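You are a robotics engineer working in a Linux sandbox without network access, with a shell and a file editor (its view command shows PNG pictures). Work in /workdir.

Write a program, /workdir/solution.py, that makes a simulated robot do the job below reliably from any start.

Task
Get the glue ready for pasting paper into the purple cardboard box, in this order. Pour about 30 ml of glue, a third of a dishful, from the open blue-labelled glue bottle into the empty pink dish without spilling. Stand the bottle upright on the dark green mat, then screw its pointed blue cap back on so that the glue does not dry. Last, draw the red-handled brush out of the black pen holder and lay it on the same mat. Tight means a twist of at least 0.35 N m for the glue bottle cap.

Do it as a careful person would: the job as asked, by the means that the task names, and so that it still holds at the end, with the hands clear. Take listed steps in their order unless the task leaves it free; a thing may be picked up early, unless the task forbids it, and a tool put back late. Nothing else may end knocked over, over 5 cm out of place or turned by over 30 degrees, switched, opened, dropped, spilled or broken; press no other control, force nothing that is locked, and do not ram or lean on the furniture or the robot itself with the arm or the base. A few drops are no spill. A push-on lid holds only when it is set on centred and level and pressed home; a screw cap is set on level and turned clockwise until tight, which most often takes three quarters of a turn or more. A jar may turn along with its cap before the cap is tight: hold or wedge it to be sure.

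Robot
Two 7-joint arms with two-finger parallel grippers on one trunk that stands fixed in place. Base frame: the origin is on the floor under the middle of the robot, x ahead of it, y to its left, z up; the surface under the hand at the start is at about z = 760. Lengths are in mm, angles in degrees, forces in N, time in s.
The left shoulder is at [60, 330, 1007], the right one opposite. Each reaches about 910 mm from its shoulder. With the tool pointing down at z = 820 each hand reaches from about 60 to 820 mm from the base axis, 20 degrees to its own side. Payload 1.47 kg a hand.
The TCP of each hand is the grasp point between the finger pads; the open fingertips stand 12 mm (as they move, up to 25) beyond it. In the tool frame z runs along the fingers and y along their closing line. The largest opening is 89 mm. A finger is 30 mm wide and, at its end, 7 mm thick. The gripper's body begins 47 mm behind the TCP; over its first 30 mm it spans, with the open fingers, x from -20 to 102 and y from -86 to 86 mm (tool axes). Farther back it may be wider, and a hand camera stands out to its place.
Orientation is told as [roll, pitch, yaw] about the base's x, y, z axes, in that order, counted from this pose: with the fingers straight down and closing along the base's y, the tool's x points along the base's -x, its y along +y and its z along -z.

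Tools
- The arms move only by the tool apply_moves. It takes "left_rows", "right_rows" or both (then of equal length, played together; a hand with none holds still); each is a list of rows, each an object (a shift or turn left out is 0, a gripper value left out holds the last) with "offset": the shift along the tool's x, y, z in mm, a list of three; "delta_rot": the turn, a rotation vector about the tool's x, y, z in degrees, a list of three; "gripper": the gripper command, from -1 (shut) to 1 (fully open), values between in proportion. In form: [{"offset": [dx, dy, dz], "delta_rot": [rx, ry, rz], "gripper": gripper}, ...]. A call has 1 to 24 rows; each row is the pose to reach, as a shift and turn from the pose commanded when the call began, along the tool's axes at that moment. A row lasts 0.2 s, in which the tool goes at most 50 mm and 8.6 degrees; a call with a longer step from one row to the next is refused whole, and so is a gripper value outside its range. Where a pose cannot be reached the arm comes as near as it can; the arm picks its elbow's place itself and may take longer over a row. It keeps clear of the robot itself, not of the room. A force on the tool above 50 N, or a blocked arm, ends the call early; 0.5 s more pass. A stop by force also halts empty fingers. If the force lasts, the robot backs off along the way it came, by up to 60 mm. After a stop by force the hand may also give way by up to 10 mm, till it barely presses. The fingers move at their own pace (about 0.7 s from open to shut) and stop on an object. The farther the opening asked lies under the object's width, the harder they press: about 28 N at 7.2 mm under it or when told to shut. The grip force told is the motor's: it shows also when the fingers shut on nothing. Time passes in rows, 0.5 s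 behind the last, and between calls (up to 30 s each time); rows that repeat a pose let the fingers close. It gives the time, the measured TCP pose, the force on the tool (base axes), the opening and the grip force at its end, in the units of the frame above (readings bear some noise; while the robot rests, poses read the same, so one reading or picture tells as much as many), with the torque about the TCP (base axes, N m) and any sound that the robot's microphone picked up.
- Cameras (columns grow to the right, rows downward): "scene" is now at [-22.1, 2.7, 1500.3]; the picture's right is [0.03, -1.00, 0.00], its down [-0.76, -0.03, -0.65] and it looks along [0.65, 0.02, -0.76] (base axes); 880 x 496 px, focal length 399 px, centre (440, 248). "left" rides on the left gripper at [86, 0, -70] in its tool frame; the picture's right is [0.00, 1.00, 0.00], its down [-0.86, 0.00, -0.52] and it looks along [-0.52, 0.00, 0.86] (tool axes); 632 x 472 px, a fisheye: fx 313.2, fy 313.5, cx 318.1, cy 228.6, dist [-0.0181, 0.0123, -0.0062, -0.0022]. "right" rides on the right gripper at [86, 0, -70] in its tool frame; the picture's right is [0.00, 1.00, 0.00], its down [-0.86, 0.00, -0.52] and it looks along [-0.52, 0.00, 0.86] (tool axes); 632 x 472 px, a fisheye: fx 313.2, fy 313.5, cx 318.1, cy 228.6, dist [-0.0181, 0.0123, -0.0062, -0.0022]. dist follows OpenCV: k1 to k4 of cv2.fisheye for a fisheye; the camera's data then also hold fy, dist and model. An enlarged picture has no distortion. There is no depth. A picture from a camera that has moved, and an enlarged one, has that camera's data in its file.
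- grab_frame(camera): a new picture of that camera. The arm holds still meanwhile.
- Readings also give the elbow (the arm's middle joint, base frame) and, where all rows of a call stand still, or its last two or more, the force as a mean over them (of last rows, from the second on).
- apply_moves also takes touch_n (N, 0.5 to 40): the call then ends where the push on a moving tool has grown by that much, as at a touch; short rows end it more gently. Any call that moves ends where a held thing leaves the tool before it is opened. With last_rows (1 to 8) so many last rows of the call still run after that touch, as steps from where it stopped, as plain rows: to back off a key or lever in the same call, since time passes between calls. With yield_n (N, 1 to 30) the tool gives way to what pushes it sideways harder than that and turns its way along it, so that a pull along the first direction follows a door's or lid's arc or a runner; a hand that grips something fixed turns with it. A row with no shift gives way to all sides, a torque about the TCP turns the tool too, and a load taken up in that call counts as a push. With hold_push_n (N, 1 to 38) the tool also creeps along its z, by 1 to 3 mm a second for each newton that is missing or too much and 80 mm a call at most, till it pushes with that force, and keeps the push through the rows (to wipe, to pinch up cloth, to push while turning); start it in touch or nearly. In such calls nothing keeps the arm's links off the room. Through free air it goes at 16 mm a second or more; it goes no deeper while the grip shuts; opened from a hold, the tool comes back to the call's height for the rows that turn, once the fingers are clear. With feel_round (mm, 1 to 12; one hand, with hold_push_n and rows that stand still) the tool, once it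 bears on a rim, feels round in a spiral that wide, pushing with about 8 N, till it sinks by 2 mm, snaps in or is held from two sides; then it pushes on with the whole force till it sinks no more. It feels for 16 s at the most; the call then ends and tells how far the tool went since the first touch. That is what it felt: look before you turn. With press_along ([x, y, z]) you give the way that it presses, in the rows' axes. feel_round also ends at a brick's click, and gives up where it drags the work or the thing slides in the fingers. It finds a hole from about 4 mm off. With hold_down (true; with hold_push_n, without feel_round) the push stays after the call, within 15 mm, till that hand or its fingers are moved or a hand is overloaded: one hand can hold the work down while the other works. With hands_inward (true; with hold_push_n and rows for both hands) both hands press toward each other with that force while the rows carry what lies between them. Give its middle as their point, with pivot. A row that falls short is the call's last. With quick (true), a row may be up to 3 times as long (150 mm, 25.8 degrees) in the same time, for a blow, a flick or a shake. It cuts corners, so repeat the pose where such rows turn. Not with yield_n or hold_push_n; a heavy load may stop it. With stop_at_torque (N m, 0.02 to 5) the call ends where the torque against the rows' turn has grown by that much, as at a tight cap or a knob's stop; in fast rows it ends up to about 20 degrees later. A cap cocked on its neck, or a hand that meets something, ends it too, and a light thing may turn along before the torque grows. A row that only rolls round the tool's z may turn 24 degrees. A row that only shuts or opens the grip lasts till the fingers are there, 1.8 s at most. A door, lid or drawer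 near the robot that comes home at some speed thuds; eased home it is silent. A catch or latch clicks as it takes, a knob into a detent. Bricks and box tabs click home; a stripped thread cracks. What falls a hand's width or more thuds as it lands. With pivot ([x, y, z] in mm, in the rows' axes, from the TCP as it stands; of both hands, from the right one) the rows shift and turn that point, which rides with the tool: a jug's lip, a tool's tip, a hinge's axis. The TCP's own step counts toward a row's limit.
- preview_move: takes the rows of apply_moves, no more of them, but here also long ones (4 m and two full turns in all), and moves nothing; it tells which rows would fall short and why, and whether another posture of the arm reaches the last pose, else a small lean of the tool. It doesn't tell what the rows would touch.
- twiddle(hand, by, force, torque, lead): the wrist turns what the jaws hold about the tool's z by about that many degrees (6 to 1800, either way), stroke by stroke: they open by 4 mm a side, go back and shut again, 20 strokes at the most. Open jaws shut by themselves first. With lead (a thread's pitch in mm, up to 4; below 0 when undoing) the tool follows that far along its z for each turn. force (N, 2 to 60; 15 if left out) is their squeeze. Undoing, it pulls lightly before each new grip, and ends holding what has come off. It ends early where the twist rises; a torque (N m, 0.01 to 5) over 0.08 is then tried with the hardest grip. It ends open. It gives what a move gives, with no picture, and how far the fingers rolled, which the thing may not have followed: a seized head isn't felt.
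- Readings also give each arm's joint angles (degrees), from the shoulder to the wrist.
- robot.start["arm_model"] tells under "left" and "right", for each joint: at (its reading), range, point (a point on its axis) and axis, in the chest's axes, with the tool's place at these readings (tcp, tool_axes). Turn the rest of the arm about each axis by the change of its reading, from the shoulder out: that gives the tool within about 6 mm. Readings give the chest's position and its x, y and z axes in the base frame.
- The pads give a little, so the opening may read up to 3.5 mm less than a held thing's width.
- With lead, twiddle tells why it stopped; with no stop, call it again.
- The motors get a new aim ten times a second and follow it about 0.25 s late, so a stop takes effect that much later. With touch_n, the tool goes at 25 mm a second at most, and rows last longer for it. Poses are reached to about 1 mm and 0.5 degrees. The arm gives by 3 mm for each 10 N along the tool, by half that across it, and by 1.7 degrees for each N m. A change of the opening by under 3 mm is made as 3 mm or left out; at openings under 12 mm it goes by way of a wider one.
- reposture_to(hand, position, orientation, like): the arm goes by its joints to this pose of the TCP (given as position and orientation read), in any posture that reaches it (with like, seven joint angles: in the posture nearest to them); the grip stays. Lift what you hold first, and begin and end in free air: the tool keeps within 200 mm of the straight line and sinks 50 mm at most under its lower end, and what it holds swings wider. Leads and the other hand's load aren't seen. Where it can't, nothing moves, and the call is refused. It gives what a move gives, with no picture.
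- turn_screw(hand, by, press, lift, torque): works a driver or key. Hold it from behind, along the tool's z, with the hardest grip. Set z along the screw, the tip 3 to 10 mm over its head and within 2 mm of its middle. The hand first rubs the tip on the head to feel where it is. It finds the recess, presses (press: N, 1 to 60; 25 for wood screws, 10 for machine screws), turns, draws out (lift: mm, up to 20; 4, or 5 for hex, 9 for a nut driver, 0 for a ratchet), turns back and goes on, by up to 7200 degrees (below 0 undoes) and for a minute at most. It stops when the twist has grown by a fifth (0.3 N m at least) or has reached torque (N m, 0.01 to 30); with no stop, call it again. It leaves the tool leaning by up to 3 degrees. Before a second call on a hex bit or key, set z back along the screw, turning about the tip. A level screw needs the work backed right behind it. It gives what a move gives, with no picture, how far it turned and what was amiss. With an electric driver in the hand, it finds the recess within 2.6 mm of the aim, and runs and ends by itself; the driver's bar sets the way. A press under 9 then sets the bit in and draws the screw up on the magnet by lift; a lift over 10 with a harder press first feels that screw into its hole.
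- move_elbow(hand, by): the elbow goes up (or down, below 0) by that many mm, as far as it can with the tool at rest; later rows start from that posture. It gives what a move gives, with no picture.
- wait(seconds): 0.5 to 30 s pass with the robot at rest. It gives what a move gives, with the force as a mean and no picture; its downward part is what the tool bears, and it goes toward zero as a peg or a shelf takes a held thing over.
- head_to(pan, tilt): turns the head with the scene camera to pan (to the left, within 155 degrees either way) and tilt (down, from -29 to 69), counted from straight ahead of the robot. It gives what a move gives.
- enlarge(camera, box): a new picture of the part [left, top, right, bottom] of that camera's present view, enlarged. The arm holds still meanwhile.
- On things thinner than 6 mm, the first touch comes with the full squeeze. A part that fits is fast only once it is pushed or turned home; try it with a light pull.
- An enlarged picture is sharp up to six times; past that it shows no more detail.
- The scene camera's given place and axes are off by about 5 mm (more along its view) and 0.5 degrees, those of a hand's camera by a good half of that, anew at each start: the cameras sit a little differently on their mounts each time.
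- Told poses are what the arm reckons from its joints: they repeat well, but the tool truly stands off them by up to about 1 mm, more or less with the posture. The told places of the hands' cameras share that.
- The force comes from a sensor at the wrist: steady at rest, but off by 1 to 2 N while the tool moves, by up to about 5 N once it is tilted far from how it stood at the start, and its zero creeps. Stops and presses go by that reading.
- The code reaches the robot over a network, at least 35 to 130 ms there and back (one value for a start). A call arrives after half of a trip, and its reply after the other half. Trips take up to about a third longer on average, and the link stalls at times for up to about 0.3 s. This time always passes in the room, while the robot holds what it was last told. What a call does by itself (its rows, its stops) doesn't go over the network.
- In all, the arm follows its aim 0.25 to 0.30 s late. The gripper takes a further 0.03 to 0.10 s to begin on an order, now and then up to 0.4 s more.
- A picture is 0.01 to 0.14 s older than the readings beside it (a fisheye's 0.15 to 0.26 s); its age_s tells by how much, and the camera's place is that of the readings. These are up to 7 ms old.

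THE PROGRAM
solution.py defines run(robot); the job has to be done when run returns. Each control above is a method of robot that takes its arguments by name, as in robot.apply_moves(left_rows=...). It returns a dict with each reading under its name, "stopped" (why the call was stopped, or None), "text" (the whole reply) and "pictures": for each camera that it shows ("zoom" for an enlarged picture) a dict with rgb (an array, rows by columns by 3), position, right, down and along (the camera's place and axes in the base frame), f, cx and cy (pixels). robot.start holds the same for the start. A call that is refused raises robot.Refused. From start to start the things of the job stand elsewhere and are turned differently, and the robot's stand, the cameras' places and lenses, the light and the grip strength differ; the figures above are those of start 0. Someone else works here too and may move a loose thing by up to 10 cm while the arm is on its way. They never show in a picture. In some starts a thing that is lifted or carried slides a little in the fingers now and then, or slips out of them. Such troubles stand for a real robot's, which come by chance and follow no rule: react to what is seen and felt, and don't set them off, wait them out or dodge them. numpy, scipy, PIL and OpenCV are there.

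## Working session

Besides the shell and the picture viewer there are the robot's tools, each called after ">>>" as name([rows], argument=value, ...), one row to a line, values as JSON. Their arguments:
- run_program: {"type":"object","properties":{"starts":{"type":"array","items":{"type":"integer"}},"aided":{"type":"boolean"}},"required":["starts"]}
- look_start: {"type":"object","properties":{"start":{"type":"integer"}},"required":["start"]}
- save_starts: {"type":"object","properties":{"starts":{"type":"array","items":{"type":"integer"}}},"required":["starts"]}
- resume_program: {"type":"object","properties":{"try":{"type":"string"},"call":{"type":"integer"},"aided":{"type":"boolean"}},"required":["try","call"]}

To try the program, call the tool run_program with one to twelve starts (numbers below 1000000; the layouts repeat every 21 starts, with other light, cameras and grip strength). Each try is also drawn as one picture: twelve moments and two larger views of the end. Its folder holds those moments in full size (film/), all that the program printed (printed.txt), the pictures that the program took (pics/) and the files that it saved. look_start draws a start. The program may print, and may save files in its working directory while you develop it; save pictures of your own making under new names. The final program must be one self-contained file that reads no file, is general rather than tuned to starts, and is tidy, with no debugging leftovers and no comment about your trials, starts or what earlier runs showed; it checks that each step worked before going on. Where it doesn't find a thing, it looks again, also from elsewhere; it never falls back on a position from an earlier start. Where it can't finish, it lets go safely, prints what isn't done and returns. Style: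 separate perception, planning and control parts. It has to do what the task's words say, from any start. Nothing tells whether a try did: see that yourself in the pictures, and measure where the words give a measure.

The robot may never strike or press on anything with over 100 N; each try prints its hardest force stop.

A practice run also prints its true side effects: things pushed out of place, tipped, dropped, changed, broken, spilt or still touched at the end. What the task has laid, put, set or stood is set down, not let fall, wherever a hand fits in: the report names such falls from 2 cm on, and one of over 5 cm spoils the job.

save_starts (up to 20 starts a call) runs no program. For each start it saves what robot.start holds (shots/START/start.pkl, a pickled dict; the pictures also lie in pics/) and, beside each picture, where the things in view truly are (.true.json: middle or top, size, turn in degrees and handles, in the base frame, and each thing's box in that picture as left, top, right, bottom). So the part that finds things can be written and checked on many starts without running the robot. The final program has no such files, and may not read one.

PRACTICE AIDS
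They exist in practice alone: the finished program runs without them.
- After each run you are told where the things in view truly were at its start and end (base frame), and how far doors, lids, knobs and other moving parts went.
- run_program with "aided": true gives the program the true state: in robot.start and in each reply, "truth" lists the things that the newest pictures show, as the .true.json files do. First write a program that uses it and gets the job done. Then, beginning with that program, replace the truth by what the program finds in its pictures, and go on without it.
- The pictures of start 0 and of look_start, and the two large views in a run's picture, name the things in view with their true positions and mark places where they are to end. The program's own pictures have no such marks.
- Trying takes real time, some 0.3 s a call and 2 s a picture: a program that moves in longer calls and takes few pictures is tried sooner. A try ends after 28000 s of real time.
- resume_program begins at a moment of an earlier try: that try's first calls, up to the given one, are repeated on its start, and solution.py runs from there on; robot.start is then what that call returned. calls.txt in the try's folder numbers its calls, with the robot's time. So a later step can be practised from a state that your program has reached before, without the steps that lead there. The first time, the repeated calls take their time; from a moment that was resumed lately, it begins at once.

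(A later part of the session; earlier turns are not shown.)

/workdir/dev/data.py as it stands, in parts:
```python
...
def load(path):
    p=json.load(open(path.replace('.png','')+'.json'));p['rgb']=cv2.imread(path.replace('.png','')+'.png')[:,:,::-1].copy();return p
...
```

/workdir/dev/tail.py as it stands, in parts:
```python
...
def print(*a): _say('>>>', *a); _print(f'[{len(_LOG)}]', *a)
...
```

>>> run_program(starts=[54,55,56,57,58,59,60,61,62,63,64,65], aided=true)

```text
start 54: the program ran to its end; ended at 450 s after 293 calls; force stops 0; side effects: none; picture: runs/025_start54/film.png
truly, at the start (base frame, mm): glue bottle middle [526.0, 16.0, 834.0], turned -123.0 degrees; mixing dish middle [369.0, 24.0, 777.0], turned 144.0 degrees; craft mat middle [829.0, 87.0, 764.0], turned -90.0 degrees; glue brush middle [866.0, -306.0, 851.0], turned 0.0 degrees; glue bottle cap middle [430.0, -230.0, 781.0], turned -90.0 degrees; stirring stick middle [540.0, 160.0, 761.0], turned -93.0 degrees; bow middle [539.0, -212.0, 765.0], turned -95.0 degrees; alcohol bottle cap middle [560.0, -390.0, 863.0], turned -100.0 degrees; burnisher middle [605.0, 153.0, 764.0], turned -86.0 degrees; alcohol bottle middle [560.0, -390.0, 814.0], turned -100.0 degrees; lime paint cap middle [654.0, -277.0, 806.0], turned 140.0 degrees; white paint cap middle [682.0, -279.0, 824.0], turned 130.0 degrees; foam strip middle [664.0, 137.0, 761.0], turned 84.0 degrees; pen middle [609.0, -314.0, 763.0], turned 164.0 degrees
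truly, at the end (base frame, mm): glue bottle middle [724.0, 35.0, 839.0], turned -136.0 degrees; mixing dish middle [369.0, 24.0, 777.0], turned 144.0 degrees; craft mat middle [829.0, 87.0, 764.0], turned -90.0 degrees; glue brush middle [780.0, -47.0, 773.0], turned 35.0 degrees; cardboard scrap middle [320.0, -550.0, 762.0], turned -65.0 degrees; alcohol bottle cap middle [560.0, -390.0, 863.0], turned -100.0 degrees; alcohol bottle middle [560.0, -390.0, 814.0], turned -100.0 degrees
truly, parts that move: glue gun trigger turns from 0 (shut) to 24 (open) degrees: -0 at the start, -0 to -0 on the way, -0 at the end
[111] Trouble: the bottle did not meet the mat
[146] FAULT ('cap', 3)
[148] Trouble: the held thing left the tool
[293] All steps are done.

start 55: the program ran to its end; ended at 403 s after 269 calls; force stops 0; side effects: none; picture: runs/025_start55/film.png
truly, at the start (base frame, mm): glue bottle middle [587.0, 4.0, 834.0], turned 155.0 degrees; mixing dish middle [327.0, -116.0, 777.0], turned -169.0 degrees; craft mat middle [829.0, 136.0, 764.0], turned -90.0 degrees; glue brush middle [866.0, -257.0, 851.0], turned 0.0 degrees; alcohol bottle cap middle [560.0, -340.0, 863.0], turned -100.0 degrees; glue bottle cap middle [430.0, -180.0, 781.0], turned -90.0 degrees; stirring stick middle [540.0, 210.0, 761.0], turned -93.0 degrees; alcohol bottle middle [560.0, -340.0, 814.0], turned -100.0 degrees; bow middle [539.0, -162.0, 765.0], turned -95.0 degrees; burnisher middle [605.0, 203.0, 764.0], turned -86.0 degrees; lime paint cap middle [654.0, -227.0, 806.0], turned 140.0 degrees; white paint cap middle [682.0, -229.0, 824.0], turned 130.0 degrees; pen middle [609.0, -264.0, 763.0], turned 164.0 degrees; paint bottle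 middle [654.0, -227.0, 784.0], turned 140.0 degrees; foam strip middle [664.0, 187.0, 761.0], turned 84.0 degrees; paint bottle middle [682.0, -229.0, 793.0], turned 130.0 degrees
truly, at the end (base frame, mm): glue bottle middle [716.0, 83.0, 839.0], turned -179.0 degrees; mixing dish middle [327.0, -116.0, 777.0], turned -169.0 degrees; craft mat middle [829.0, 136.0, 764.0], turned -90.0 degrees; glue brush middle [782.0, 15.0, 773.0], turned 35.0 degrees; cardboard scrap middle [320.0, -500.0, 762.0], turned -65.0 degrees; alcohol bottle cap middle [560.0, -340.0, 863.0], turned -100.0 degrees; alcohol bottle middle [560.0, -340.0, 814.0], turned -100.0 degrees
truly, parts that move: glue gun trigger turns from 0 (shut) to 24 (open) degrees: -0 at the start, -0 to -0 on the way, -0 at the end
[89] Trouble: the bottle did not meet the mat
[124] FAULT ('cap', 7)
[126] Trouble: the held thing left the tool
[269] All steps are done.

start 56: the program ran to its end; ended at 410 s after 297 calls; force stops 0; side effects: none; picture: runs/025_start56/film.png
truly, at the start (base frame, mm): glue bottle middle [287.0, -83.0, 834.0], turned 6.0 degrees; mixing dish middle [321.0, 267.0, 777.0], turned 13.0 degrees; craft mat middle [779.0, 136.0, 764.0], turned -90.0 degrees; glue brush middle [816.0, -257.0, 851.0], turned 0.0 degrees; alcohol bottle cap middle [510.0, -340.0, 863.0], turned -100.0 degrees; stirring stick middle [490.0, 210.0, 761.0], turned -93.0 degrees; burnisher middle [555.0, 203.0, 764.0], turned -86.0 degrees; glue bottle cap middle [380.0, -180.0, 781.0], turned -90.0 degrees; alcohol bottle middle [510.0, -340.0, 814.0], turned -100.0 degrees; foam strip middle [614.0, 187.0, 761.0], turned 84.0 degrees; bow middle [489.0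, -162.0, 765.0], turned -95.0 degrees; lime paint cap middle [604.0, -227.0, 806.0], turned 140.0 degrees; white paint cap middle [632.0, -229.0, 824.0], turned 130.0 degrees; pen middle [559.0, -264.0, 763.0], turned 164.0 degrees; paint bottle middle [604.0, -227.0, 784.0], turned 140.0 degrees; paint bottle middle [632.0, -229.0, 793.0], turned 130.0 degrees
truly, at the end (base frame, mm): glue bottle middle [665.0, 87.0, 839.0], turned 115.0 degrees; mixing dish middle [321.0, 267.0, 777.0], turned 13.0 degrees; craft mat middle [779.0, 136.0, 764.0], turned -90.0 degrees; glue brush middle [740.0, 17.0, 771.0], turned -54.0 degrees; alcohol bottle cap middle [510.0, -340.0, 863.0], turned -100.0 degrees; cardboard scrap middle [270.0, -500.0, 762.0], turned -65.0 degrees; alcohol bottle middle [510.0, -340.0, 814.0], turned -100.0 degrees; lid panel middle [544.0, 500.0, 762.0], turned -90.0 degrees
truly, parts that move: glue gun trigger turns from 0 (shut) to 24 (open) degrees: -0 at the start, -0 to -0 on the way, -0 at the end
[118] FAULT ('cap', 9)
[120] Trouble: the held thing left the tool
[248] FAULT ('brush', 4)
[250] Trouble: the held thing left the tool
[297] All steps are done.

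start 57: the program ran to its end; ended at 501 s after 341 calls; force stops 0; side effects: none; picture: runs/025_start57/film.png
truly, at the start (base frame, mm): glue bottle middle [398.0, -35.0, 834.0], turned 103.0 degrees; mixing dish middle [358.0, 275.0, 777.0], turned 55.0 degrees; craft mat middle [779.0, 136.0, 764.0], turned -90.0 degrees; glue brush middle [816.0, -257.0, 851.0], turned 0.0 degrees; alcohol bottle cap middle [510.0, -340.0, 863.0], turned -100.0 degrees; glue bottle cap middle [380.0, -180.0, 781.0], turned -90.0 degrees; bow middle [489.0, -162.0, 765.0], turned -95.0 degrees; lime paint cap middle [604.0, -227.0, 806.0], turned 140.0 degrees; alcohol bottle middle [510.0, -340.0, 814.0], turned -100.0 degrees; white paint cap middle [632.0, -229.0, 824.0], turned 130.0 degrees; paint bottle middle [604.0, -227.0, 784.0], turned 140.0 degrees; pen middle [559.0, -264.0, 763.0], turned 164.0 degrees; paint bottle middle [632.0, -229.0, 793.0], turned 130.0 degrees; cardboard offcut middle [649.0, -159.0, 761.0], turned -90.0 degrees; rolled paper middle [672.0, -160.0, 781.0], its own corners [[756.0, -118.0, 793.0], [755.0, -173.0, 790.0], [595.0, -213.0, 787.0], [601.0, -174.0, 801.0]], 26% lying open; stirring stick middle [490.0, 210.0, 761.0], turned -93.0 degrees
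truly, at the end (base frame, mm): glue bottle middle [662.0, 82.0, 839.0], turned -171.0 degrees; mixing dish middle [358.0, 275.0, 777.0], turned 55.0 degrees; craft mat middle [779.0, 136.0, 764.0], turned -90.0 degrees; glue brush middle [739.0, 22.0, 771.0], turned -56.0 degrees; alcohol bottle cap middle [510.0, -340.0, 863.0], turned -100.0 degrees; cardboard scrap middle [270.0, -500.0, 762.0], turned -65.0 degrees; alcohol bottle middle [510.0, -340.0, 814.0], turned -100.0 degrees; lid panel middle [544.0, 500.0, 762.0], turned -90.0 degrees
truly, parts that move: glue gun trigger turns from 0 (shut) to 24 (open) degrees: -0 at the start, -0 to -0 on the way, -0 at the end
[129] FAULT ('cap', 5)
[131] Trouble: the held thing left the tool
[292] FAULT ('brush', 5)
[294] Trouble: the held thing left the tool
[341] All steps are done.

start 58: the program ran to its end; ended at 516 s after 364 calls; force stops 0; side effects: none; picture: runs/025_start58/film.png
truly, at the start (base frame, mm): glue bottle middle [410.0, 9.0, 834.0], turned 8.0 degrees; mixing dish middle [370.0, 146.0, 777.0], turned -109.0 degrees; craft mat middle [829.0, 187.0, 764.0], turned -90.0 degrees; glue brush middle [866.0, -206.0, 851.0], turned 0.0 degrees; alcohol bottle cap middle [560.0, -290.0, 863.0], turned -100.0 degrees; glue bottle cap middle [430.0, -130.0, 781.0], turned -90.0 degrees; alcohol bottle middle [560.0, -290.0, 814.0], turned -100.0 degrees; bow middle [539.0, -112.0, 765.0], turned -95.0 degrees; stirring stick middle [540.0, 260.0, 761.0], turned -93.0 degrees; lime paint cap middle [654.0, -177.0, 806.0], turned 140.0 degrees; pen middle [609.0, -214.0, 763.0], turned 164.0 degrees; burnisher middle [605.0, 253.0, 764.0], turned -86.0 degrees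; white paint cap middle [682.0, -179.0, 824.0], turned 130.0 degrees; paint bottle middle [654.0, -177.0, 784.0], turned 140.0 degrees; cardboard scrap middle [320.0, -450.0, 762.0], turned -65.0 degrees
truly, at the end (base frame, mm): glue bottle middle [711.0, 131.0, 839.0], turned 0.0 degrees; mixing dish middle [370.0, 146.0, 777.0], turned -109.0 degrees; craft mat middle [829.0, 187.0, 764.0], turned -90.0 degrees; glue brush middle [814.0, 48.0, 773.0], turned 25.0 degrees; cardboard scrap middle [320.0, -450.0, 762.0], turned -65.0 degrees; alcohol bottle cap middle [560.0, -290.0, 863.0], turned -100.0 degrees; alcohol bottle middle [560.0, -290.0, 814.0], turned -100.0 degrees
truly, parts that move: glue gun trigger turns from 0 (shut) to 24 (open) degrees: -0 at the start, -0 to -0 on the way, -0 at the end
[99] Trouble: the bottle did not meet the mat
[134] FAULT ('cap', 13)
[136] Trouble: the held thing left the tool
[292] FAULT ('brush', 7)
[294] Trouble: the held thing left the tool
[317] Trouble: the right hand fell short of its goal
[320] Trouble while letting go: the right hand fell short of its goal
[364] All steps are done.

start 59: the program ran to its end; ended at 394 s after 277 calls; force stops 0; side effects: none; picture: runs/025_start59/film.png
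truly, at the start (base frame, mm): glue bottle middle [311.0, -28.0, 834.0], turned 86.0 degrees; mixing dish middle [422.0, 147.0, 777.0], turned 43.0 degrees; craft mat middle [779.0, 186.0, 764.0], turned -90.0 degrees; glue brush middle [816.0, -207.0, 851.0], turned 0.0 degrees; alcohol bottle cap middle [510.0, -290.0, 863.0], turned -100.0 degrees; glue bottle cap middle [380.0, -130.0, 781.0], turned -90.0 degrees; stirring stick middle [490.0, 260.0, 761.0], turned -93.0 degrees; alcohol bottle middle [510.0, -290.0, 814.0], turned -100.0 degrees; burnisher middle [555.0, 253.0, 764.0], turned -86.0 degrees; bow middle [489.0, -112.0, 765.0], turned -95.0 degrees; lime paint cap middle [604.0, -177.0, 806.0], turned 140.0 degrees; foam strip middle [614.0, 237.0, 761.0], turned 84.0 degrees; white paint cap middle [632.0, -179.0, 824.0], turned 130.0 degrees; pen middle [559.0, -214.0, 763.0], turned 164.0 degrees; paint bottle middle [604.0, -177.0, 784.0], turned 140.0 degrees
truly, at the end (base frame, mm): glue bottle middle [664.0, 134.0, 839.0], turned 174.0 degrees; mixing dish middle [422.0, 147.0, 777.0], turned 43.0 degrees; craft mat middle [779.0, 186.0, 764.0], turned -90.0 degrees; glue brush middle [727.0, 77.0, 771.0], turned -54.0 degrees; cardboard scrap middle [270.0, -450.0, 762.0], turned -65.0 degrees; alcohol bottle cap middle [510.0, -290.0, 863.0], turned -100.0 degrees; alcohol bottle middle [510.0, -290.0, 814.0], turned -100.0 degrees; lid panel middle [544.0, 550.0, 762.0], turned -90.0 degrees; glue gun cord middle [539.0, -612.0, 765.0]
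truly, parts that move: glue gun trigger turns from 0 (shut) to 24 (open) degrees: -0 at the start, -0 to -0 on the way, -0 at the end
[127] FAULT ('cap', 15)
[129] Trouble: the held thing left the tool
[277] All steps are done.

start 60: the program ran to its end; ended at 465 s after 329 calls; force stops 0; side effects: none; picture: runs/025_start60/film.png
truly, at the start (base frame, mm): glue bottle middle [311.0, -204.0, 834.0], turned -67.0 degrees; mixing dish middle [411.0, 193.0, 777.0], turned -67.0 degrees; craft mat middle [779.0, 86.0, 764.0], turned -90.0 degrees; glue brush middle [816.0, -307.0, 851.0], turned 0.0 degrees; alcohol bottle cap middle [510.0, -390.0, 863.0], turned -100.0 degrees; glue bottle cap middle [380.0, -230.0, 781.0], turned -90.0 degrees; alcohol bottle middle [510.0, -390.0, 814.0], turned -100.0 degrees; bow middle [489.0, -212.0, 765.0], turned -95.0 degrees; lime paint cap middle [604.0, -277.0, 806.0], turned 140.0 degrees; white paint cap middle [632.0, -279.0, 824.0], turned 130.0 degrees; pen middle [559.0, -314.0, 763.0], turned 164.0 degrees; stirring stick middle [490.0, 160.0, 761.0], turned -93.0 degrees; paint bottle middle [604.0, -277.0, 784.0], turned 140.0 degrees; paint bottle middle [632.0, -279.0, 793.0], turned 130.0 degrees; burnisher middle [555.0, 153.0, 764.0], turned -86.0 degrees; cardboard offcut middle [649.0, -209.0, 761.0], turned -90.0 degrees
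truly, at the end (base frame, mm): glue bottle middle [668.0, 34.0, 839.0], turned 8.0 degrees; mixing dish middle [411.0, 193.0, 777.0], turned -67.0 degrees; craft mat middle [779.0, 86.0, 764.0], turned -90.0 degrees; glue brush middle [738.0, -24.0, 771.0], turned -54.0 degrees; alcohol bottle cap middle [510.0, -390.0, 863.0], turned -100.0 degrees; cardboard scrap middle [270.0, -550.0, 762.0], turned -65.0 degrees; alcohol bottle middle [510.0, -390.0, 814.0], turned -100.0 degrees; lid panel middle [544.0, 450.0, 762.0], turned -90.0 degrees
truly, parts that move: glue gun trigger turns from 0 (shut) to 24 (open) degrees: -0 at the start, -0 to -0 on the way, -0 at the end
[155] FAULT ('cap', 19)
[157] Trouble: the held thing left the tool
[185] Trouble: the left hand fell short of its goal
[188] Trouble while letting go: the left hand fell short of its goal
[329] All steps are done.

start 61: the program ran to its end; ended at 417 s after 287 calls; force stops 0; side effects: none; picture: runs/025_start61/film.png
truly, at the start (base frame, mm): glue bottle middle [411.0, -95.0, 834.0], turned -113.0 degrees; mixing dish middle [283.0, 154.0, 777.0], turned -179.0 degrees; craft mat middle [779.0, 136.0, 764.0], turned -90.0 degrees; glue brush middle [816.0, -257.0, 851.0], turned 0.0 degrees; alcohol bottle cap middle [510.0, -340.0, 863.0], turned -100.0 degrees; glue bottle cap middle [380.0, -180.0, 781.0], turned -90.0 degrees; alcohol bottle middle [510.0, -340.0, 814.0], turned -100.0 degrees; bow middle [489.0, -162.0, 765.0], turned -95.0 degrees; lime paint cap middle [604.0, -227.0, 806.0], turned 140.0 degrees; white paint cap middle [632.0, -229.0, 824.0], turned 130.0 degrees; pen middle [559.0, -264.0, 763.0], turned 164.0 degrees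; paint bottle middle [604.0, -227.0, 784.0], turned 140.0 degrees; paint bottle middle [632.0, -229.0, 793.0], turned 130.0 degrees; cardboard offcut middle [649.0, -159.0, 761.0], turned -90.0 degrees; plastic palette middle [652.0, -277.0, 761.0], turned -90.0 degrees; stirring stick middle [490.0, 210.0, 761.0], turned -93.0 degrees
truly, at the end (base frame, mm): glue bottle middle [668.0, 87.0, 839.0], turned -38.0 degrees; mixing dish middle [283.0, 154.0, 777.0], turned -179.0 degrees; craft mat middle [779.0, 136.0, 764.0], turned -90.0 degrees; glue brush middle [739.0, 26.0, 771.0], turned -54.0 degrees; alcohol bottle cap middle [510.0, -340.0, 863.0], turned -100.0 degrees; cardboard scrap middle [270.0, -500.0, 762.0], turned -65.0 degrees; alcohol bottle middle [510.0, -340.0, 814.0], turned -100.0 degrees; lid panel middle [544.0, 500.0, 762.0], turned -90.0 degrees
truly, parts that move: glue gun trigger turns from 0 (shut) to 24 (open) degrees: -0 at the start, -0 to -0 on the way, -0 at the end; hot glue stick slides from 0 (shut) to 49 (open) mm: 0 at the start, 0 to 0 on the way, 0 at the end
[117] FAULT ('cap', 23)
[119] Trouble: the held thing left the tool
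[287] All steps are done.

start 62: the program ran to its end; ended at 498 s after 329 calls; force stops 0; side effects: none; picture: runs/025_start62/film.png
truly, at the start (base frame, mm): glue bottle middle [433.0, 61.0, 834.0], turned 174.0 degrees; mixing dish middle [329.0, 22.0, 777.0], turned -59.0 degrees; craft mat middle [779.0, 136.0, 764.0], turned -90.0 degrees; glue brush middle [816.0, -257.0, 851.0], turned 0.0 degrees; alcohol bottle cap middle [510.0, -340.0, 863.0], turned -100.0 degrees; glue bottle cap middle [380.0, -180.0, 781.0], turned -90.0 degrees; alcohol bottle middle [510.0, -340.0, 814.0], turned -100.0 degrees; bow middle [489.0, -162.0, 765.0], turned -95.0 degrees; lime paint cap middle [604.0, -227.0, 806.0], turned 140.0 degrees; white paint cap middle [632.0, -229.0, 824.0], turned 130.0 degrees; pen middle [559.0, -264.0, 763.0], turned 164.0 degrees; paint bottle middle [604.0, -227.0, 784.0], turned 140.0 degrees; paint bottle middle [632.0, -229.0, 793.0], turned 130.0 degrees; stirring stick middle [490.0, 210.0, 761.0], turned -93.0 degrees; burnisher middle [555.0, 203.0, 764.0], turned -86.0 degrees; cardboard offcut middle [649.0, -159.0, 761.0], turned -90.0 degrees
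truly, at the end (base frame, mm): glue bottle middle [668.0, 89.0, 839.0], turned 151.0 degrees; mixing dish middle [329.0, 22.0, 777.0], turned -59.0 degrees; craft mat middle [779.0, 136.0, 764.0], turned -90.0 degrees; glue brush middle [753.0, 4.0, 771.0], turned 113.0 degrees; alcohol bottle cap middle [510.0, -340.0, 863.0], turned -100.0 degrees; cardboard scrap middle [270.0, -500.0, 762.0], turned -65.0 degrees; alcohol bottle middle [510.0, -340.0, 814.0], turned -100.0 degrees; lid panel middle [544.0, 500.0, 762.0], turned -90.0 degrees
truly, parts that move: glue gun trigger turns from 0 (shut) to 24 (open) degrees: -0 at the start, -0 to -0 on the way, -0 at the end
[22] Trouble: stopped in row 3 (left hand): the held thing left the tool; the commanded pose is now the measured one
[152] FAULT ('cap', 6)
[154] Trouble: the held thing left the tool
[279] FAULT ('brush', 8)
[281] Trouble: the held thing left the tool
[329] All steps are done.

start 63: the program ran to its end; ended at 375 s after 261 calls; force stops 0; side effects: none; picture: runs/025_start63/film.png
truly, at the start (base frame, mm): glue bottle middle [530.0, 39.0, 834.0], turned -81.0 degrees; mixing dish middle [304.0, 167.0, 777.0], turned -107.0 degrees; craft mat middle [779.0, 186.0, 764.0], turned -90.0 degrees; glue brush middle [816.0, -207.0, 851.0], turned 0.0 degrees; alcohol bottle cap middle [510.0, -290.0, 863.0], turned -100.0 degrees; alcohol bottle middle [510.0, -290.0, 814.0], turned -100.0 degrees; glue bottle cap middle [380.0, -130.0, 781.0], turned -90.0 degrees; bow middle [489.0, -112.0, 765.0], turned -95.0 degrees; lime paint cap middle [604.0, -177.0, 806.0], turned 140.0 degrees; stirring stick middle [490.0, 260.0, 761.0], turned -93.0 degrees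; white paint cap middle [632.0, -179.0, 824.0], turned 130.0 degrees; pen middle [559.0, -214.0, 763.0], turned 164.0 degrees; paint bottle middle [604.0, -177.0, 784.0], turned 140.0 degrees; burnisher middle [555.0, 253.0, 764.0], turned -86.0 degrees; paint bottle middle [632.0, -179.0, 793.0], turned 130.0 degrees; foam strip middle [614.0, 237.0, 761.0], turned 84.0 degrees
truly, at the end (base frame, mm): glue bottle middle [668.0, 137.0, 839.0], turned -37.0 degrees; mixing dish middle [304.0, 167.0, 777.0], turned -107.0 degrees; craft mat middle [779.0, 186.0, 764.0], turned -90.0 degrees; glue brush middle [735.0, 73.0, 771.0], turned -54.0 degrees; cardboard scrap middle [270.0, -450.0, 762.0], turned -65.0 degrees; alcohol bottle cap middle [510.0, -290.0, 863.0], turned -100.0 degrees; alcohol bottle middle [510.0, -290.0, 814.0], turned -100.0 degrees; lid panel middle [544.0, 550.0, 762.0], turned -90.0 degrees; glue gun cord middle [539.0, -612.0, 765.0]
truly, parts that move: glue gun trigger turns from 0 (shut) to 24 (open) degrees: -0 at the start, -0 to -0 on the way, -0 at the end; hot glue stick slides from 0 (shut) to 49 (open) mm: 0 at the start, 0 to 0 on the way, 0 at the end
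[117] FAULT ('cap', 12)
[119] Trouble: the held thing left the tool
[261] All steps are done.

start 64: the program ran to its end; ended at 412 s after 448 calls; force stops 0; side effects: glue bottle tipped; spilled 33 ml or g; spare dish was pushed out of place; something was spilt; picture: runs/025_start64/film.png
truly, at the start (base frame, mm): glue bottle middle [421.0, 162.0, 834.0], turned -20.0 degrees; mixing dish middle [369.0, 6.0, 777.0], turned -10.0 degrees; craft mat middle [779.0, 186.0, 764.0], turned -90.0 degrees; glue brush middle [816.0, -207.0, 851.0], turned 0.0 degrees; alcohol bottle cap middle [510.0, -290.0, 863.0], turned -100.0 degrees; glue bottle cap middle [380.0, -130.0, 781.0], turned -90.0 degrees; bow middle [489.0, -112.0, 765.0], turned -95.0 degrees; alcohol bottle middle [510.0, -290.0, 814.0], turned -100.0 degrees; lime paint cap middle [604.0, -177.0, 806.0], turned 140.0 degrees; white paint cap middle [632.0, -179.0, 824.0], turned 130.0 degrees; pen middle [559.0, -214.0, 763.0], turned 164.0 degrees; paint bottle middle [604.0, -177.0, 784.0], turned 140.0 degrees; stirring stick middle [490.0, 260.0, 761.0], turned -93.0 degrees; paint bottle middle [632.0, -179.0, 793.0], turned 130.0 degrees; burnisher middle [555.0, 253.0, 764.0], turned -86.0 degrees; cardboard offcut middle [649.0, -109.0, 761.0], turned -90.0 degrees
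truly, at the end (base frame, mm): glue bottle middle [644.0, 116.0, 790.0], turned -51.0 degrees; mixing dish middle [422.0, 39.0, 777.0], turned -31.0 degrees; craft mat middle [779.0, 186.0, 764.0], turned -90.0 degrees; glue brush middle [816.0, -207.0, 851.0], turned 0.0 degrees; cardboard scrap middle [270.0, -450.0, 762.0], turned -65.0 degrees; alcohol bottle cap middle [510.0, -290.0, 863.0], turned -100.0 degrees; alcohol bottle middle [510.0, -290.0, 814.0], turned -100.0 degrees; lid panel middle [544.0, 550.0, 762.0], turned -90.0 degrees; glue gun cord middle [539.0, -612.0, 765.0]
[27] FAULT ('glue bottle', 12)
[39] Trouble: the bottle did not meet the mat
[73] Trouble: cannot find the glue bottle
[104] Trouble: cannot find the glue bottle
[135] Trouble: cannot find the glue bottle
[166] Trouble: cannot find the glue bottle
[198] Trouble: cannot find the glue bottle
[229] Trouble: cannot find the glue bottle
[260] Trouble: cannot find the glue bottle
[291] Trouble: cannot find the glue bottle
[322] Trouble: cannot find the glue bottle
[353] Trouble: cannot find the glue bottle
[384] Trouble: cannot find the glue bottle
[415] Trouble: cannot find the glue bottle
[446] Trouble: cannot find the glue bottle
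[448] Not done: pour the glue; stand the bottle on the mat; screw the cap on; lay the brush on the mat

start 65: the program ran to its end; ended at 474 s after 355 calls; force stops 0; side effects: none; picture: runs/025_start65/film.png
truly, at the start (base frame, mm): glue bottle middle [344.0, -155.0, 834.0], turned 75.0 degrees; mixing dish middle [240.0, 110.0, 777.0], turned 158.0 degrees; craft mat middle [779.0, 86.0, 764.0], turned -90.0 degrees; glue brush middle [816.0, -307.0, 851.0], turned 0.0 degrees; alcohol bottle cap middle [510.0, -390.0, 863.0], turned -100.0 degrees; glue bottle cap middle [380.0, -230.0, 781.0], turned -90.0 degrees; alcohol bottle middle [510.0, -390.0, 814.0], turned -100.0 degrees; bow middle [489.0, -212.0, 765.0], turned -95.0 degrees; lime paint cap middle [604.0, -277.0, 806.0], turned 140.0 degrees; stirring stick middle [490.0, 160.0, 761.0], turned -93.0 degrees; white paint cap middle [632.0, -279.0, 824.0], turned 130.0 degrees; pen middle [559.0, -314.0, 763.0], turned 164.0 degrees; paint bottle middle [604.0, -277.0, 784.0], turned 140.0 degrees; burnisher middle [555.0, 153.0, 764.0], turned -86.0 degrees; paint bottle middle [632.0, -279.0, 793.0], turned 130.0 degrees; foam strip middle [614.0, 137.0, 761.0], turned 84.0 degrees
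truly, at the end (base frame, mm): glue bottle middle [670.0, 38.0, 839.0], turned 136.0 degrees; mixing dish middle [240.0, 110.0, 777.0], turned 158.0 degrees; craft mat middle [779.0, 86.0, 764.0], turned -90.0 degrees; glue brush middle [816.0, -307.0, 851.0], turned 0.0 degrees; alcohol bottle cap middle [510.0, -390.0, 863.0], turned -100.0 degrees; cardboard scrap middle [270.0, -550.0, 762.0], turned -65.0 degrees; alcohol bottle middle [510.0, -390.0, 814.0], turned -100.0 degrees; lid panel middle [544.0, 450.0, 762.0], turned -90.0 degrees
[129] FAULT ('cap', 21)
[131] Trouble: the held thing left the tool
[147] Trouble: the glue bottle is no longer as it was seen
[167] Trouble: the cap is no longer as it was seen
[183] Trouble: the cap is no longer as it was seen
[204] Trouble: the cap is no longer as it was seen
[220] Trouble: the cap is no longer as it was seen
[241] Trouble: the cap is no longer as it was seen
[257] Trouble: the cap is no longer as it was seen
[277] Trouble: the cap is no longer as it was seen
[293] Trouble: the cap is no longer as it was seen
[314] Trouble: the cap is no longer as it was seen
[330] Trouble: the cap is no longer as it was seen
[351] Trouble: the cap is no longer as it was seen
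[355] Not done: screw the cap on; lay the brush on the mat
```

```bash
cd /workdir && for s in 54 55 58; do echo == $s; grep -B7 -A5 "did not meet" runs/025_start$s/dev.txt | cut -c1-190; done; echo; echo "-- 024 landings"; grep -h -A2 "find_mat_corner" runs/024_start5[458]/dev.txt | cut -c1-160
```

```text
== 54
[99] find left dish [370.6  22.9 760. ]  true ([369.0, 24.0, 777.0], 0) 
[100] glue_in_dish 35.4 share 0.578 
[103] fit_held neck ring [-60.6   1.6  43.8] lean 55.9 score 0.49 
[103] required the mat: merit 0.83 (30,) [ 68.  31.   1.  96. -36. 103. 148.] 
[106] find_mat_corner [15.4  6.2  0. ] mat [ 662.1 -141.3] 
[109] fit_held neck ring [-60.1   2.1  43.1] lean 56.2 score 0.62 
[111] feel_down False [723.8  32.9 842.4] F [-2.  -0.1 -3.6] 
[111] >>> Trouble: the bottle did not meet the mat
[113] feel_down True [723.9  33.  841.5] F [-1.6 -0.4 -2.8] 
[120] find scene glue bottle [722.6  24.1 765. ]  true ([725.0, 35.0, 839.0], 0) 
[121] find scene dish [364.7  16.9 760. ]  true ([369.0, 24.0, 777.0], 0) 
[122] find scene cap [ 424.2 -238.   760. ]  true ([430.0, -230.0, 781.0], 0) 
[122] steps_done 2 t=230.0 
== 55
[77] find right dish [ 326.4 -119.4  760. ]  true ([327.0, -116.0, 777.0], 0) 
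[78] glue_in_dish 32.5 share 0.567 
[81] fit_held neck ring [-59.4   2.4  35.3] lean 61.3 score 0.61 
[81] required the mat: merit 0.58 (-15,) [ 87.  30. -29. 108. -19. 103. 150.] 
[84] find_mat_corner [ -1.4 -11.5   0. ] mat [668.8 -77.9] 
[87] fit_held neck ring [-59.3   3.7  35.9] lean 60.8 score 0.76 
[89] feel_down False [713.5  83.  839.6] F [ 0.  -0.7  1. ] 
[89] >>> Trouble: the bottle did not meet the mat
[91] feel_down True [713.4  83.1 839.6] F [ 0.4 -0.6  1.6] 
[98] find scene glue bottle [718.5  83.9 765. ]  true ([716.0, 82.0, 839.0], 0) 
[99] find scene dish [ 323.3 -115.1  760. ]  true ([327.0, -116.0, 777.0], 0) 
[100] find scene cap [ 428.  -179.4  760. ]  true ([430.0, -180.0, 781.0], 0) 
[100] steps_done 2 t=184.9 
== 58
[87] find left dish [369.9 147.9 760. ]  true ([370.0, 146.0, 777.0], 0) 
[88] glue_in_dish 30.7 share 0.560 
[91] fit_held neck ring [-62.3  -1.3  35.4] lean 62.9 score 0.65 
[91] required the mat: merit 0.81 (45,) [ 62.  18.   0. 121. -43.  95. 151.] 
[94] find_mat_corner [-7.2  5.7  0. ] mat [675.4 -38.2] 
[97] fit_held neck ring [-62.6  -1.   44.2] lean 57.1 score 0.62 
[99] feel_down False [713.9 134.4 842.6] F [-1.2 -0.2 -0.5] 
[99] >>> Trouble: the bottle did not meet the mat
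[101] feel_down True [713.8 134.3 842.6] F [-1.2  0.   0.7] 
[108] find scene glue bottle [717.6 122.6 765. ]  true ([711.0, 131.0, 839.0], 0) 
[109] find scene dish [375.1 136.5 760. ]  true ([370.0, 146.0, 777.0], 0) 
[110] find scene cap [ 437.9 -139.   760. ]  true ([430.0, -130.0, 781.0], 0) 
[110] steps_done 2 t=202.9 

-- 024 landings
[83] find_mat_corner [15.4  5.9  0. ] mat [ 661.9 -141.3] 
[83] >>> FAULT spot
[86] fit_held neck ring [-62.7   0.8  37.6] lean 61.1 score 0.80 
--
[126] find_mat_corner [ 2.3 -8.4  0. ] mat [ 665.9 -126.6] 
[129] fit_held neck ring [-63.3   2.1  34.1] lean 63.9 score 0.75 
[131] feel_down True [715.1  33.3 838.3] F [-2.3 -0.5 -3. ] 
--
[106] find_mat_corner [ -1.  -10.5   0. ] mat [668.8 -78.8] 
[109] fit_held neck ring [-58.7   3.8  52.1] lean 50.4 score 0.23 
[109] >>> Trouble: the glue bottle has slipped
--
[94] find_mat_corner [-5.1  5.1  0. ] mat [673.2 -37.8] 
[97] fit_held neck ring [-58.4  -1.3  32.8] lean 63.0 score 0.52 
[99] feel_down True [715.8 135.1 838.2] F [-1.3 -0.2  0.9] 
```

```bash
cd /workdir && echo == 64; awk '/FAULT/{f=1} f' runs/025_start64/dev.txt | head -10 | cut -c1-200; echo == 65; awk '/FAULT/{f=1} f' runs/025_start65/dev.txt | head -36 | cut -c1-200; diff parts_v3/4_control.py parts/4_control.py | grep -n -i -A3 -B3 "corner"
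```

```text
== 64
[27] >>> FAULT ('glue bottle', 12)
[31] fit_held neck ring [-63.9  -1.   21.7] lean 73.2 score 0.28 
[31] required the mat: merit 0.48 (45,) [ 73.  36.  -4.  92. -33. 104. 144.] 
[34] find_mat_corner [12.1 -5.9  0. ] mat [607.  -29.3] 
[37] fit_held neck ring [-85.4   0.8   2. ] lean 90.2 score 0.53 
[39] feel_down False [667.1 129.7 856.2] F [ 0.2  0.4 -0.4] 
[39] >>> Trouble: the bottle did not meet the mat
[41] feel_down True [667.1 130.  852.2] F [0.  0.3 1.6] 
[49] find scene glue bottle None  true ([644.0, 116.0, 790.0], 91) 
[50] find scene dish [412.3  39.8 760. ]  true ([422.0, 39.0, 777.0], 0) 
== 65
[129] >>> FAULT ('cap', 21)
[130] TEXT heard: thud
[131] >>> Trouble: the held thing left the tool
[139] find scene glue bottle [554.   35.6 760. ]  true ([670.0, 38.0, 839.0], 0) 
[140] find scene dish [235.  108.5 760. ]  true ([240.0, 110.0, 777.0], 0) 
[142] find scene cap [558.8  20.2 774. ] FALLEN az 54 true ([573.0, 39.0, 774.0], 90) 
[142] steps_done 1 t=223.6 
[142] choose plan_bottle: left merit 0.47 (-90, -60) [  20.   13.  -27.  114.   71.   84. -126.] 
[147] find left glue bottle [669.1  36.6 765. ]  true ([670.0, 38.0, 839.0], 0) 
[147] >>> Trouble: the glue bottle is no longer as it was seen
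[155] find scene glue bottle [554.1  35.2 760. ]  true ([670.0, 38.0, 839.0], 0) 
[156] find scene dish [234.9 108.5 760. ]  true ([240.0, 110.0, 777.0], 0) 
[158] find scene cap [558.8  20.  774. ] FALLEN az 54 true ([573.0, 39.0, 774.0], 90) 
[158] steps_done 2 t=242.1 
[158] choose plan_fetching_cap: left merit -0.30 (Pickup(heading=0, lean=0, roll=180, righting=0), -30) [  57.   28.  -33.   90.   16.   68. -105.] 
[163] find left cap [561.   22.8 774. ] FALLEN az 54 true ([573.0, 39.0, 774.0], 90) 
[167] find left cap [567.5  31.8 760. ]  true ([573.0, 39.0, 774.0], 90) 
[167] >>> Trouble: the cap is no longer as it was seen
[175] find scene glue bottle [554.2  35.4 760. ]  true ([670.0, 38.0, 839.0], 0) 
[176] find scene dish [235.  108.5 760. ]  true ([240.0, 110.0, 777.0], 0) 
[178] find scene cap [558.9  20.1 774. ] FALLEN az 54 true ([573.0, 39.0, 774.0], 90) 
[178] steps_done 2 t=262.9 
[178] choose plan_cap: left merit -0.19 (-60, -16) [148. -77. -71.  97. -77.  92.   9.] 
[183] find left cap [560.6  22.5 774. ] FALLEN az 56 true ([573.0, 39.0, 774.0], 90) 
[183] >>> Trouble: the cap is no longer as it was seen
[191] find scene glue bottle [554.3  36.  760. ]  true ([670.0, 38.0, 839.0], 0) 
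[192] find scene dish [234.8 108.4 760. ]  true ([240.0, 110.0, 777.0], 0) 
[194] find scene cap [558.7  20.2 774. ] FALLEN az 54 true ([573.0, 39.0, 774.0], 90) 
[194] steps_done 2 t=282.7 
[194] choose plan_fetching_cap: left merit -0.30 (Pickup(heading=0, lean=0, roll=180, righting=0), -30) [  57.   28.  -33.   90.   16.   68. -104.] 
[199] find left cap [560.9  22.4 774. ] FALLEN az 54 true ([573.0, 39.0, 774.0], 90) 
[204] find left cap [567.6  31.6 760. ]  true ([573.0, 39.0, 774.0], 90) 
[204] >>> Trouble: the cap is no longer as it was seen
[212] find scene glue bottle [553.9  35.6 760. ]  true ([670.0, 38.0, 839.0], 0) 
[213] find scene dish [234.8 108.4 760. ]  true ([240.0, 110.0, 777.0], 0) 
[215] find scene cap [558.8  20.  774. ] FALLEN az 54 true ([573.0, 39.0, 774.0], 90) 
59----
60->         hand, plan = required(self.choose(plan_bottle, (to_pour,)), 'handle the bottle')
61-404c422,423
62:<         spot = place(self.scene.mat, find_mat_corner(hand.camera.view(), self.scene.mat) + BOTTLE_SPOT)
63----
64:>         corner = find_mat_corner(hand.camera.view(), self.scene.mat)
65:>         spot = place(self.scene.mat, corner + BOTTLE_SPOT)
66-412,413c431,432
67-<         if apart(self.scene.feet[BOTTLE.name], spot) < 45:
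68-<             self.head.correct((spot - self.scene.feet[BOTTLE.name]) * [1, 1, 0])
69----
70->         error = (spot - self.scene.feet[BOTTLE.name]) * [1, 1, 0]
71:>         self.head.correct(error if apart(error, corner) < 20 else corner)
72-418,419c437,442
73-<         if self.scene.fallen_cap is not None:
74-<             self.stand_cap()
```

```bash
cd /workdir && python3 - <<'EOF'
import pickle,numpy as np
for run,h,a,b in (('025_start54','left',106,114),('025_start55','right',87,92),('024_start58','left',97,100)):
    L=pickle.load(open(f'runs/{run}/log.pkl','rb'));print(run)
    for i in range(a,b):
        n,k,r=L[i];rows=k.get(h+'_rows')
        print(' ',i+1,n,{x:y for x,y in k.items() if 'rows' not in x and x!='box'},rows and (len(rows),{x:np.round(y,1).tolist() for x,y in rows[-1].items()}),r.get(h+'_position'),r.get(h+'_orientation'),r.get(h+'_ft_force'),r.get('stopped'),r.get('clock'))
EOF
```

```text
025_start54
  107 apply_moves {} (4, {'offset': [42.4, 2.8, 75.4], 'delta_rot': [0.2, -0.3, 0.2]}) [723.7, 33.7, 907.9] [-0.3, 59.9, -150.3] [-1.8, -0.3, -4.0] None 209.2
  108 wait {'seconds': 0.5} None [723.6, 33.8, 908.2] [-0.2, 59.9, -150.3] [-2.0, -0.5, -4.2] None 210.3
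  109 grab_frame {'camera': 'left'} None None None None None None
  110 apply_moves {} (2, {'offset': [-35.9, 0.5, 20.5], 'delta_rot': [-0.0, 0.2, -0.1]}) [724.2, 33.2, 866.7] [-0.7, 60.2, -150.6] [-2.2, -0.5, -4.2] None 211.7
  111 apply_moves {'touch_n': 3} (16, {'offset': [-20.8, 0.1, 11.9], 'delta_rot': [-0.0, 0.0, 0.0]}) [723.8, 32.9, 842.4] [-0.9, 60.2, -150.8] [-2.0, -0.1, -3.6] None 215.6
  112 apply_moves {} None [723.8, 33.2, 842.5] [-0.9, 60.1, -150.8] [-1.9, -0.3, -3.8] None 216.4
  113 apply_moves {'touch_n': 3} (20, {'offset': [-26.0, 0.2, 15.0], 'delta_rot': [0.0, 0.0, -0.0]}) [723.9, 33.0, 841.5] [-0.8, 60.1, -150.7] [-1.6, -0.4, -2.8] stopped in row 3 (left hand): the force on the tool changed by as much as was asked; the commanded pose now lies on the row's line, as far along as the tool got 217.6
  114 apply_moves {} (1, {'gripper': 0.7}) [723.9, 33.0, 841.5] [-0.8, 60.1, -150.7] [-2.3, -0.3, -2.7] None 218.8
025_start55
  88 apply_moves {} (2, {'offset': [-37.3, -1.2, 16.6], 'delta_rot': [-0.1, -0.4, -0.1]}) [714.0, 83.0, 862.2] [0.0, 65.3, 165.0] [0.2, -0.3, -1.3] None 166.6
  89 apply_moves {'touch_n': 3} (16, {'offset': [-21.8, 0.0, 10.0], 'delta_rot': [-0.0, -0.0, -0.0]}) [713.5, 83.0, 839.6] [0.0, 65.2, 165.0] [0.0, -0.7, 1.0] None 170.4
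  90 apply_moves {} None [713.4, 83.0, 839.6] [0.0, 65.2, 165.0] [0.4, -0.7, 2.1] None 171.3
  91 apply_moves {'touch_n': 3} (20, {'offset': [-26.8, 0.0, 12.4], 'delta_rot': [-0.0, -0.0, -0.0]}) [713.4, 83.1, 839.6] [0.0, 65.2, 165.0] [0.4, -0.6, 1.6] stopped in row 3 (right hand): the force on the tool changed by as much as was asked; the commanded pose now lies on the row's line, as far along as the tool got 172.4
  92 apply_moves {} (1, {'gripper': 0.7}) [713.5, 83.1, 839.6] [0.1, 65.2, 165.0] [0.0, -0.4, 0.1] None 173.7
024_start58
  98 apply_moves {} (2, {'offset': [-37.1, -0.2, 18.1], 'delta_rot': [0.2, -0.1, -0.2]}) [715.5, 134.7, 851.5] [-0.3, 64.6, -135.3] [-1.4, -0.4, -0.4] None 180.2
  99 apply_moves {'touch_n': 3} (16, {'offset': [-21.7, 0.1, 10.3], 'delta_rot': [-0.0, -0.0, 0.0]}) [715.8, 135.1, 838.2] [-0.5, 64.6, -135.5] [-1.3, -0.2, 0.9] stopped in row 11 (left hand): the force on the tool changed by as much as was asked; the commanded pose now lies on the row's line, as far along as the tool got 182.9
  100 apply_moves {} (1, {'gripper': 1.0}) [715.8, 135.1, 838.2] [-0.5, 64.6, -135.5] [-1.5, -0.1, 0.7] None 184.4
```

```bash
cd /workdir && for r in 025_start54 024_start54 025_start55 025_start58 024_start58 025_start56; do echo == $r; grep -E "fit_held neck|shut_on glue|weight|feel_down" runs/$r/dev.txt | head -14 | cut -c1-120; done
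```

```text
== 025_start54
[19] shut_on glue bottle 50.4 [527.2  13.7 833.7] F [-2.1  0.1 -0.9]  
[21] fit_held neck ring [-49.7   1.6  30.3] lean 60.9 score 0.34 
[25] fit_held neck ring [-48.9   1.8  29.8] lean 60.9 score 0.32 
[25] take_bottle weight 2.20 (37s)
[27] fit_held neck ring [-48.9   1.8  29.8] lean 60.9 score 0.32 
[31] fit_held neck ring [-61.8   1.9  40.7] lean 58.4 score 0.54 
[42] fit_held neck ring [-61.4   2.1  41.2] lean 57.9 score 0.54 
[53] fit_held neck ring [-61.6   2.   40.6] lean 58.4 score 0.54 
[64] fit_held neck ring [-61.    1.6  41.4] lean 57.7 score 0.53 
[75] fit_held neck ring [-61.8   1.8  40.7] lean 58.4 score 0.54 
[86] fit_held neck ring [-61.2   2.   40.7] lean 58.2 score 0.54 
[97] fit_held neck ring [-60.6   1.9  43.4] lean 56.2 score 0.46 
[103] fit_held neck ring [-60.6   1.6  43.8] lean 55.9 score 0.49 
[109] fit_held neck ring [-60.1   2.1  43.1] lean 56.2 score 0.62 
== 024_start54
[19] shut_on glue bottle 50.4 [526.9  13.6 833.8] F [-1.2 -0.4 -3.3]  
[21] fit_held neck ring [-64.1   2.1  34.1] lean 64.1 score 0.65 
[25] fit_held neck ring [-63.1   2.   34.3] lean 63.6 score 0.65 
[25] take_bottle weight 1.40 (44s)
[27] fit_held neck ring [-63.1   1.9  34.3] lean 63.6 score 0.65 
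[30] fit_held neck ring [-61.9   2.2  34. ] lean 63.4 score 0.63 
[41] fit_held neck ring [-61.9   1.6  34.4] lean 63.1 score 0.63 
[52] fit_held neck ring [-61.4   1.8  33.8] lean 63.4 score 0.62 
[63] fit_held neck ring [-61.2   1.6  33.7] lean 63.4 score 0.61 
[74] fit_held neck ring [-60.1   1.6  33.5] lean 63.1 score 0.58 
[80] fit_held neck ring [-61.9   0.8  38.3] lean 60.4 score 0.61 
[86] fit_held neck ring [-62.7   0.8  37.6] lean 61.1 score 0.80 
[88] feel_down True [735.1 -18.3 840.3] F [-1.6 -0.5 -2.6] 
[115] shut_on glue bottle 51.5 [734.3 -22.5 838.6] F [-2.4 -0.9 -2.1]  
== 025_start55
[19] shut_on glue bottle 50.0 [584.4   1.1 833.3] F [-0.2 -0.2  0.3]  
[21] fit_held neck ring [-49.1   2.8  29.6] lean 61.3 score 0.38 
[25] fit_held neck ring [-48.2   3.3  29.1] lean 61.3 score 0.36 
[25] take_bottle weight 1.50 (40s)
[27] fit_held neck ring [-48.2   3.3  29.1] lean 61.3 score 0.36 
[31] fit_held neck ring [-53.2   2.4  31.5] lean 61.6 score 0.47 
[42] fit_held neck ring [-48.4   1.5  28.9] lean 61.6 score 0.37 
[53] fit_held neck ring [-49.7   3.   29.6] lean 61.6 score 0.37 
[64] fit_held neck ring [-48.8   2.3  29.2] lean 61.6 score 0.38 
[75] fit_held neck ring [-48.4   2.4  28.9] lean 61.6 score 0.36 
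[81] fit_held neck ring [-59.4   2.4  35.3] lean 61.3 score 0.61 
[87] fit_held neck ring [-59.3   3.7  35.9] lean 60.8 score 0.76 
[89] feel_down False [713.5  83.  839.6] F [ 0.  -0.7  1. ] 
[91] feel_down True [713.4  83.1 839.6] F [ 0.4 -0.6  1.6] 
== 025_start58
[19] shut_on glue bottle 51.2 [408.6  10.3 833.6] F [-1.  -0.1  0.7]  
[21] fit_held neck ring [-51.1  -1.   31.7] lean 61.1 score 0.36 
[25] fit_held neck ring [-51.4  -1.1  31.8] lean 61.1 score 0.37 
[25] take_bottle weight 1.60 (41s)
[27] fit_held neck ring [-51.4  -1.1  31.8] lean 61.1 score 0.37 
[30] fit_held neck ring [-52.   -0.6  32.2] lean 61.1 score 0.39 
[41] fit_held neck ring [-58.7  -1.1  34.6] lean 62.1 score 0.55 
[52] fit_held neck ring [-60.6  -1.   34.9] lean 62.6 score 0.60 
[63] fit_held neck ring [-59.8  -1.   34.8] lean 62.4 score 0.58 
[74] fit_held neck ring [-60.1  -1.   35.3] lean 62.1 score 0.59 
[85] fit_held neck ring [-58.5  -1.1  34.5] lean 62.1 score 0.54 
[91] fit_held neck ring [-62.3  -1.3  35.4] lean 62.9 score 0.65 
[97] fit_held neck ring [-62.6  -1.   44.2] lean 57.1 score 0.62 
[99] feel_down False [713.9 134.4 842.6] F [-1.2 -0.2 -0.5] 
== 024_start58
[19] shut_on glue bottle 51.2 [409.2   9.6 833.4] F [-1.2 -0.3  0.9]  
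[21] fit_held neck ring [-62.7  -0.7  34.3] lean 63.5 score 0.63 
[25] fit_held neck ring [-63.5  -1.   34.4] lean 63.8 score 0.63 
[25] take_bottle weight 1.90 (64s)
[27] fit_held neck ring [-63.5  -1.   34.4] lean 63.8 score 0.63 
[30] fit_held neck ring [-62.9  -1.   34.4] lean 63.5 score 0.64 
[41] fit_held neck ring [-61.8  -0.9  34.9] lean 62.8 score 0.62 
[52] fit_held neck ring [-63.2  -0.7  34.9] lean 63.3 score 0.64 
[63] fit_held neck ring [-61.9  -1.1  34.7] lean 63.0 score 0.62 
[74] fit_held neck ring [-62.6  -1.2  35. ] lean 63.0 score 0.64 
[85] fit_held neck ring [-59.8  -1.1  33.3] lean 63.3 score 0.56 
[91] fit_held neck ring [-58.6  -0.8  32.9] lean 63.0 score 0.52 
[97] fit_held neck ring [-58.4  -1.3  32.8] lean 63.0 score 0.52 
[99] feel_down True [715.8 135.1 838.2] F [-1.3 -0.2  0.9] 
== 025_start56
[19] shut_on glue bottle 51.2 [288.  -83.2 832.7] F [0.8 0.  1.5]  
[21] fit_held neck ring [-59.4  -0.7  34. ] lean 62.3 score 0.66 
[25] fit_held neck ring [-59.9  -0.4  34.3] lean 62.3 score 0.66 
[25] take_bottle weight 1.70 (37s)
[27] fit_held neck ring [-59.3  -0.5  34.3] lean 62.0 score 0.66 
[31] fit_held neck ring [-59.3  -0.4  35.3] lean 61.3 score 0.61 
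[42] fit_held neck ring [-59.2  -0.1  34.9] lean 61.5 score 0.60 
[53] fit_held neck ring [-59.4  -0.3  35. ] lean 61.5 score 0.61 
[64] fit_held neck ring [-59.2  -0.4  34.9] lean 61.5 score 0.60 
[70] fit_held neck ring [-59.3  -0.2  35.3] lean 61.3 score 0.63 
[77] fit_held neck ring [-59.6   0.2  36.2] lean 60.8 score 0.78 
[79] feel_down True [665.6  86.4 838.6] F [-0.3  1.   0.4] 
[169] shut_on glue bottle 51.6 [657.6  88.1 826.1] F [-0.5 -0.4  0.8]  
[186] feel_down True [659.7  85.3 931.8] F [-0.5  0.6  0. ] 
```

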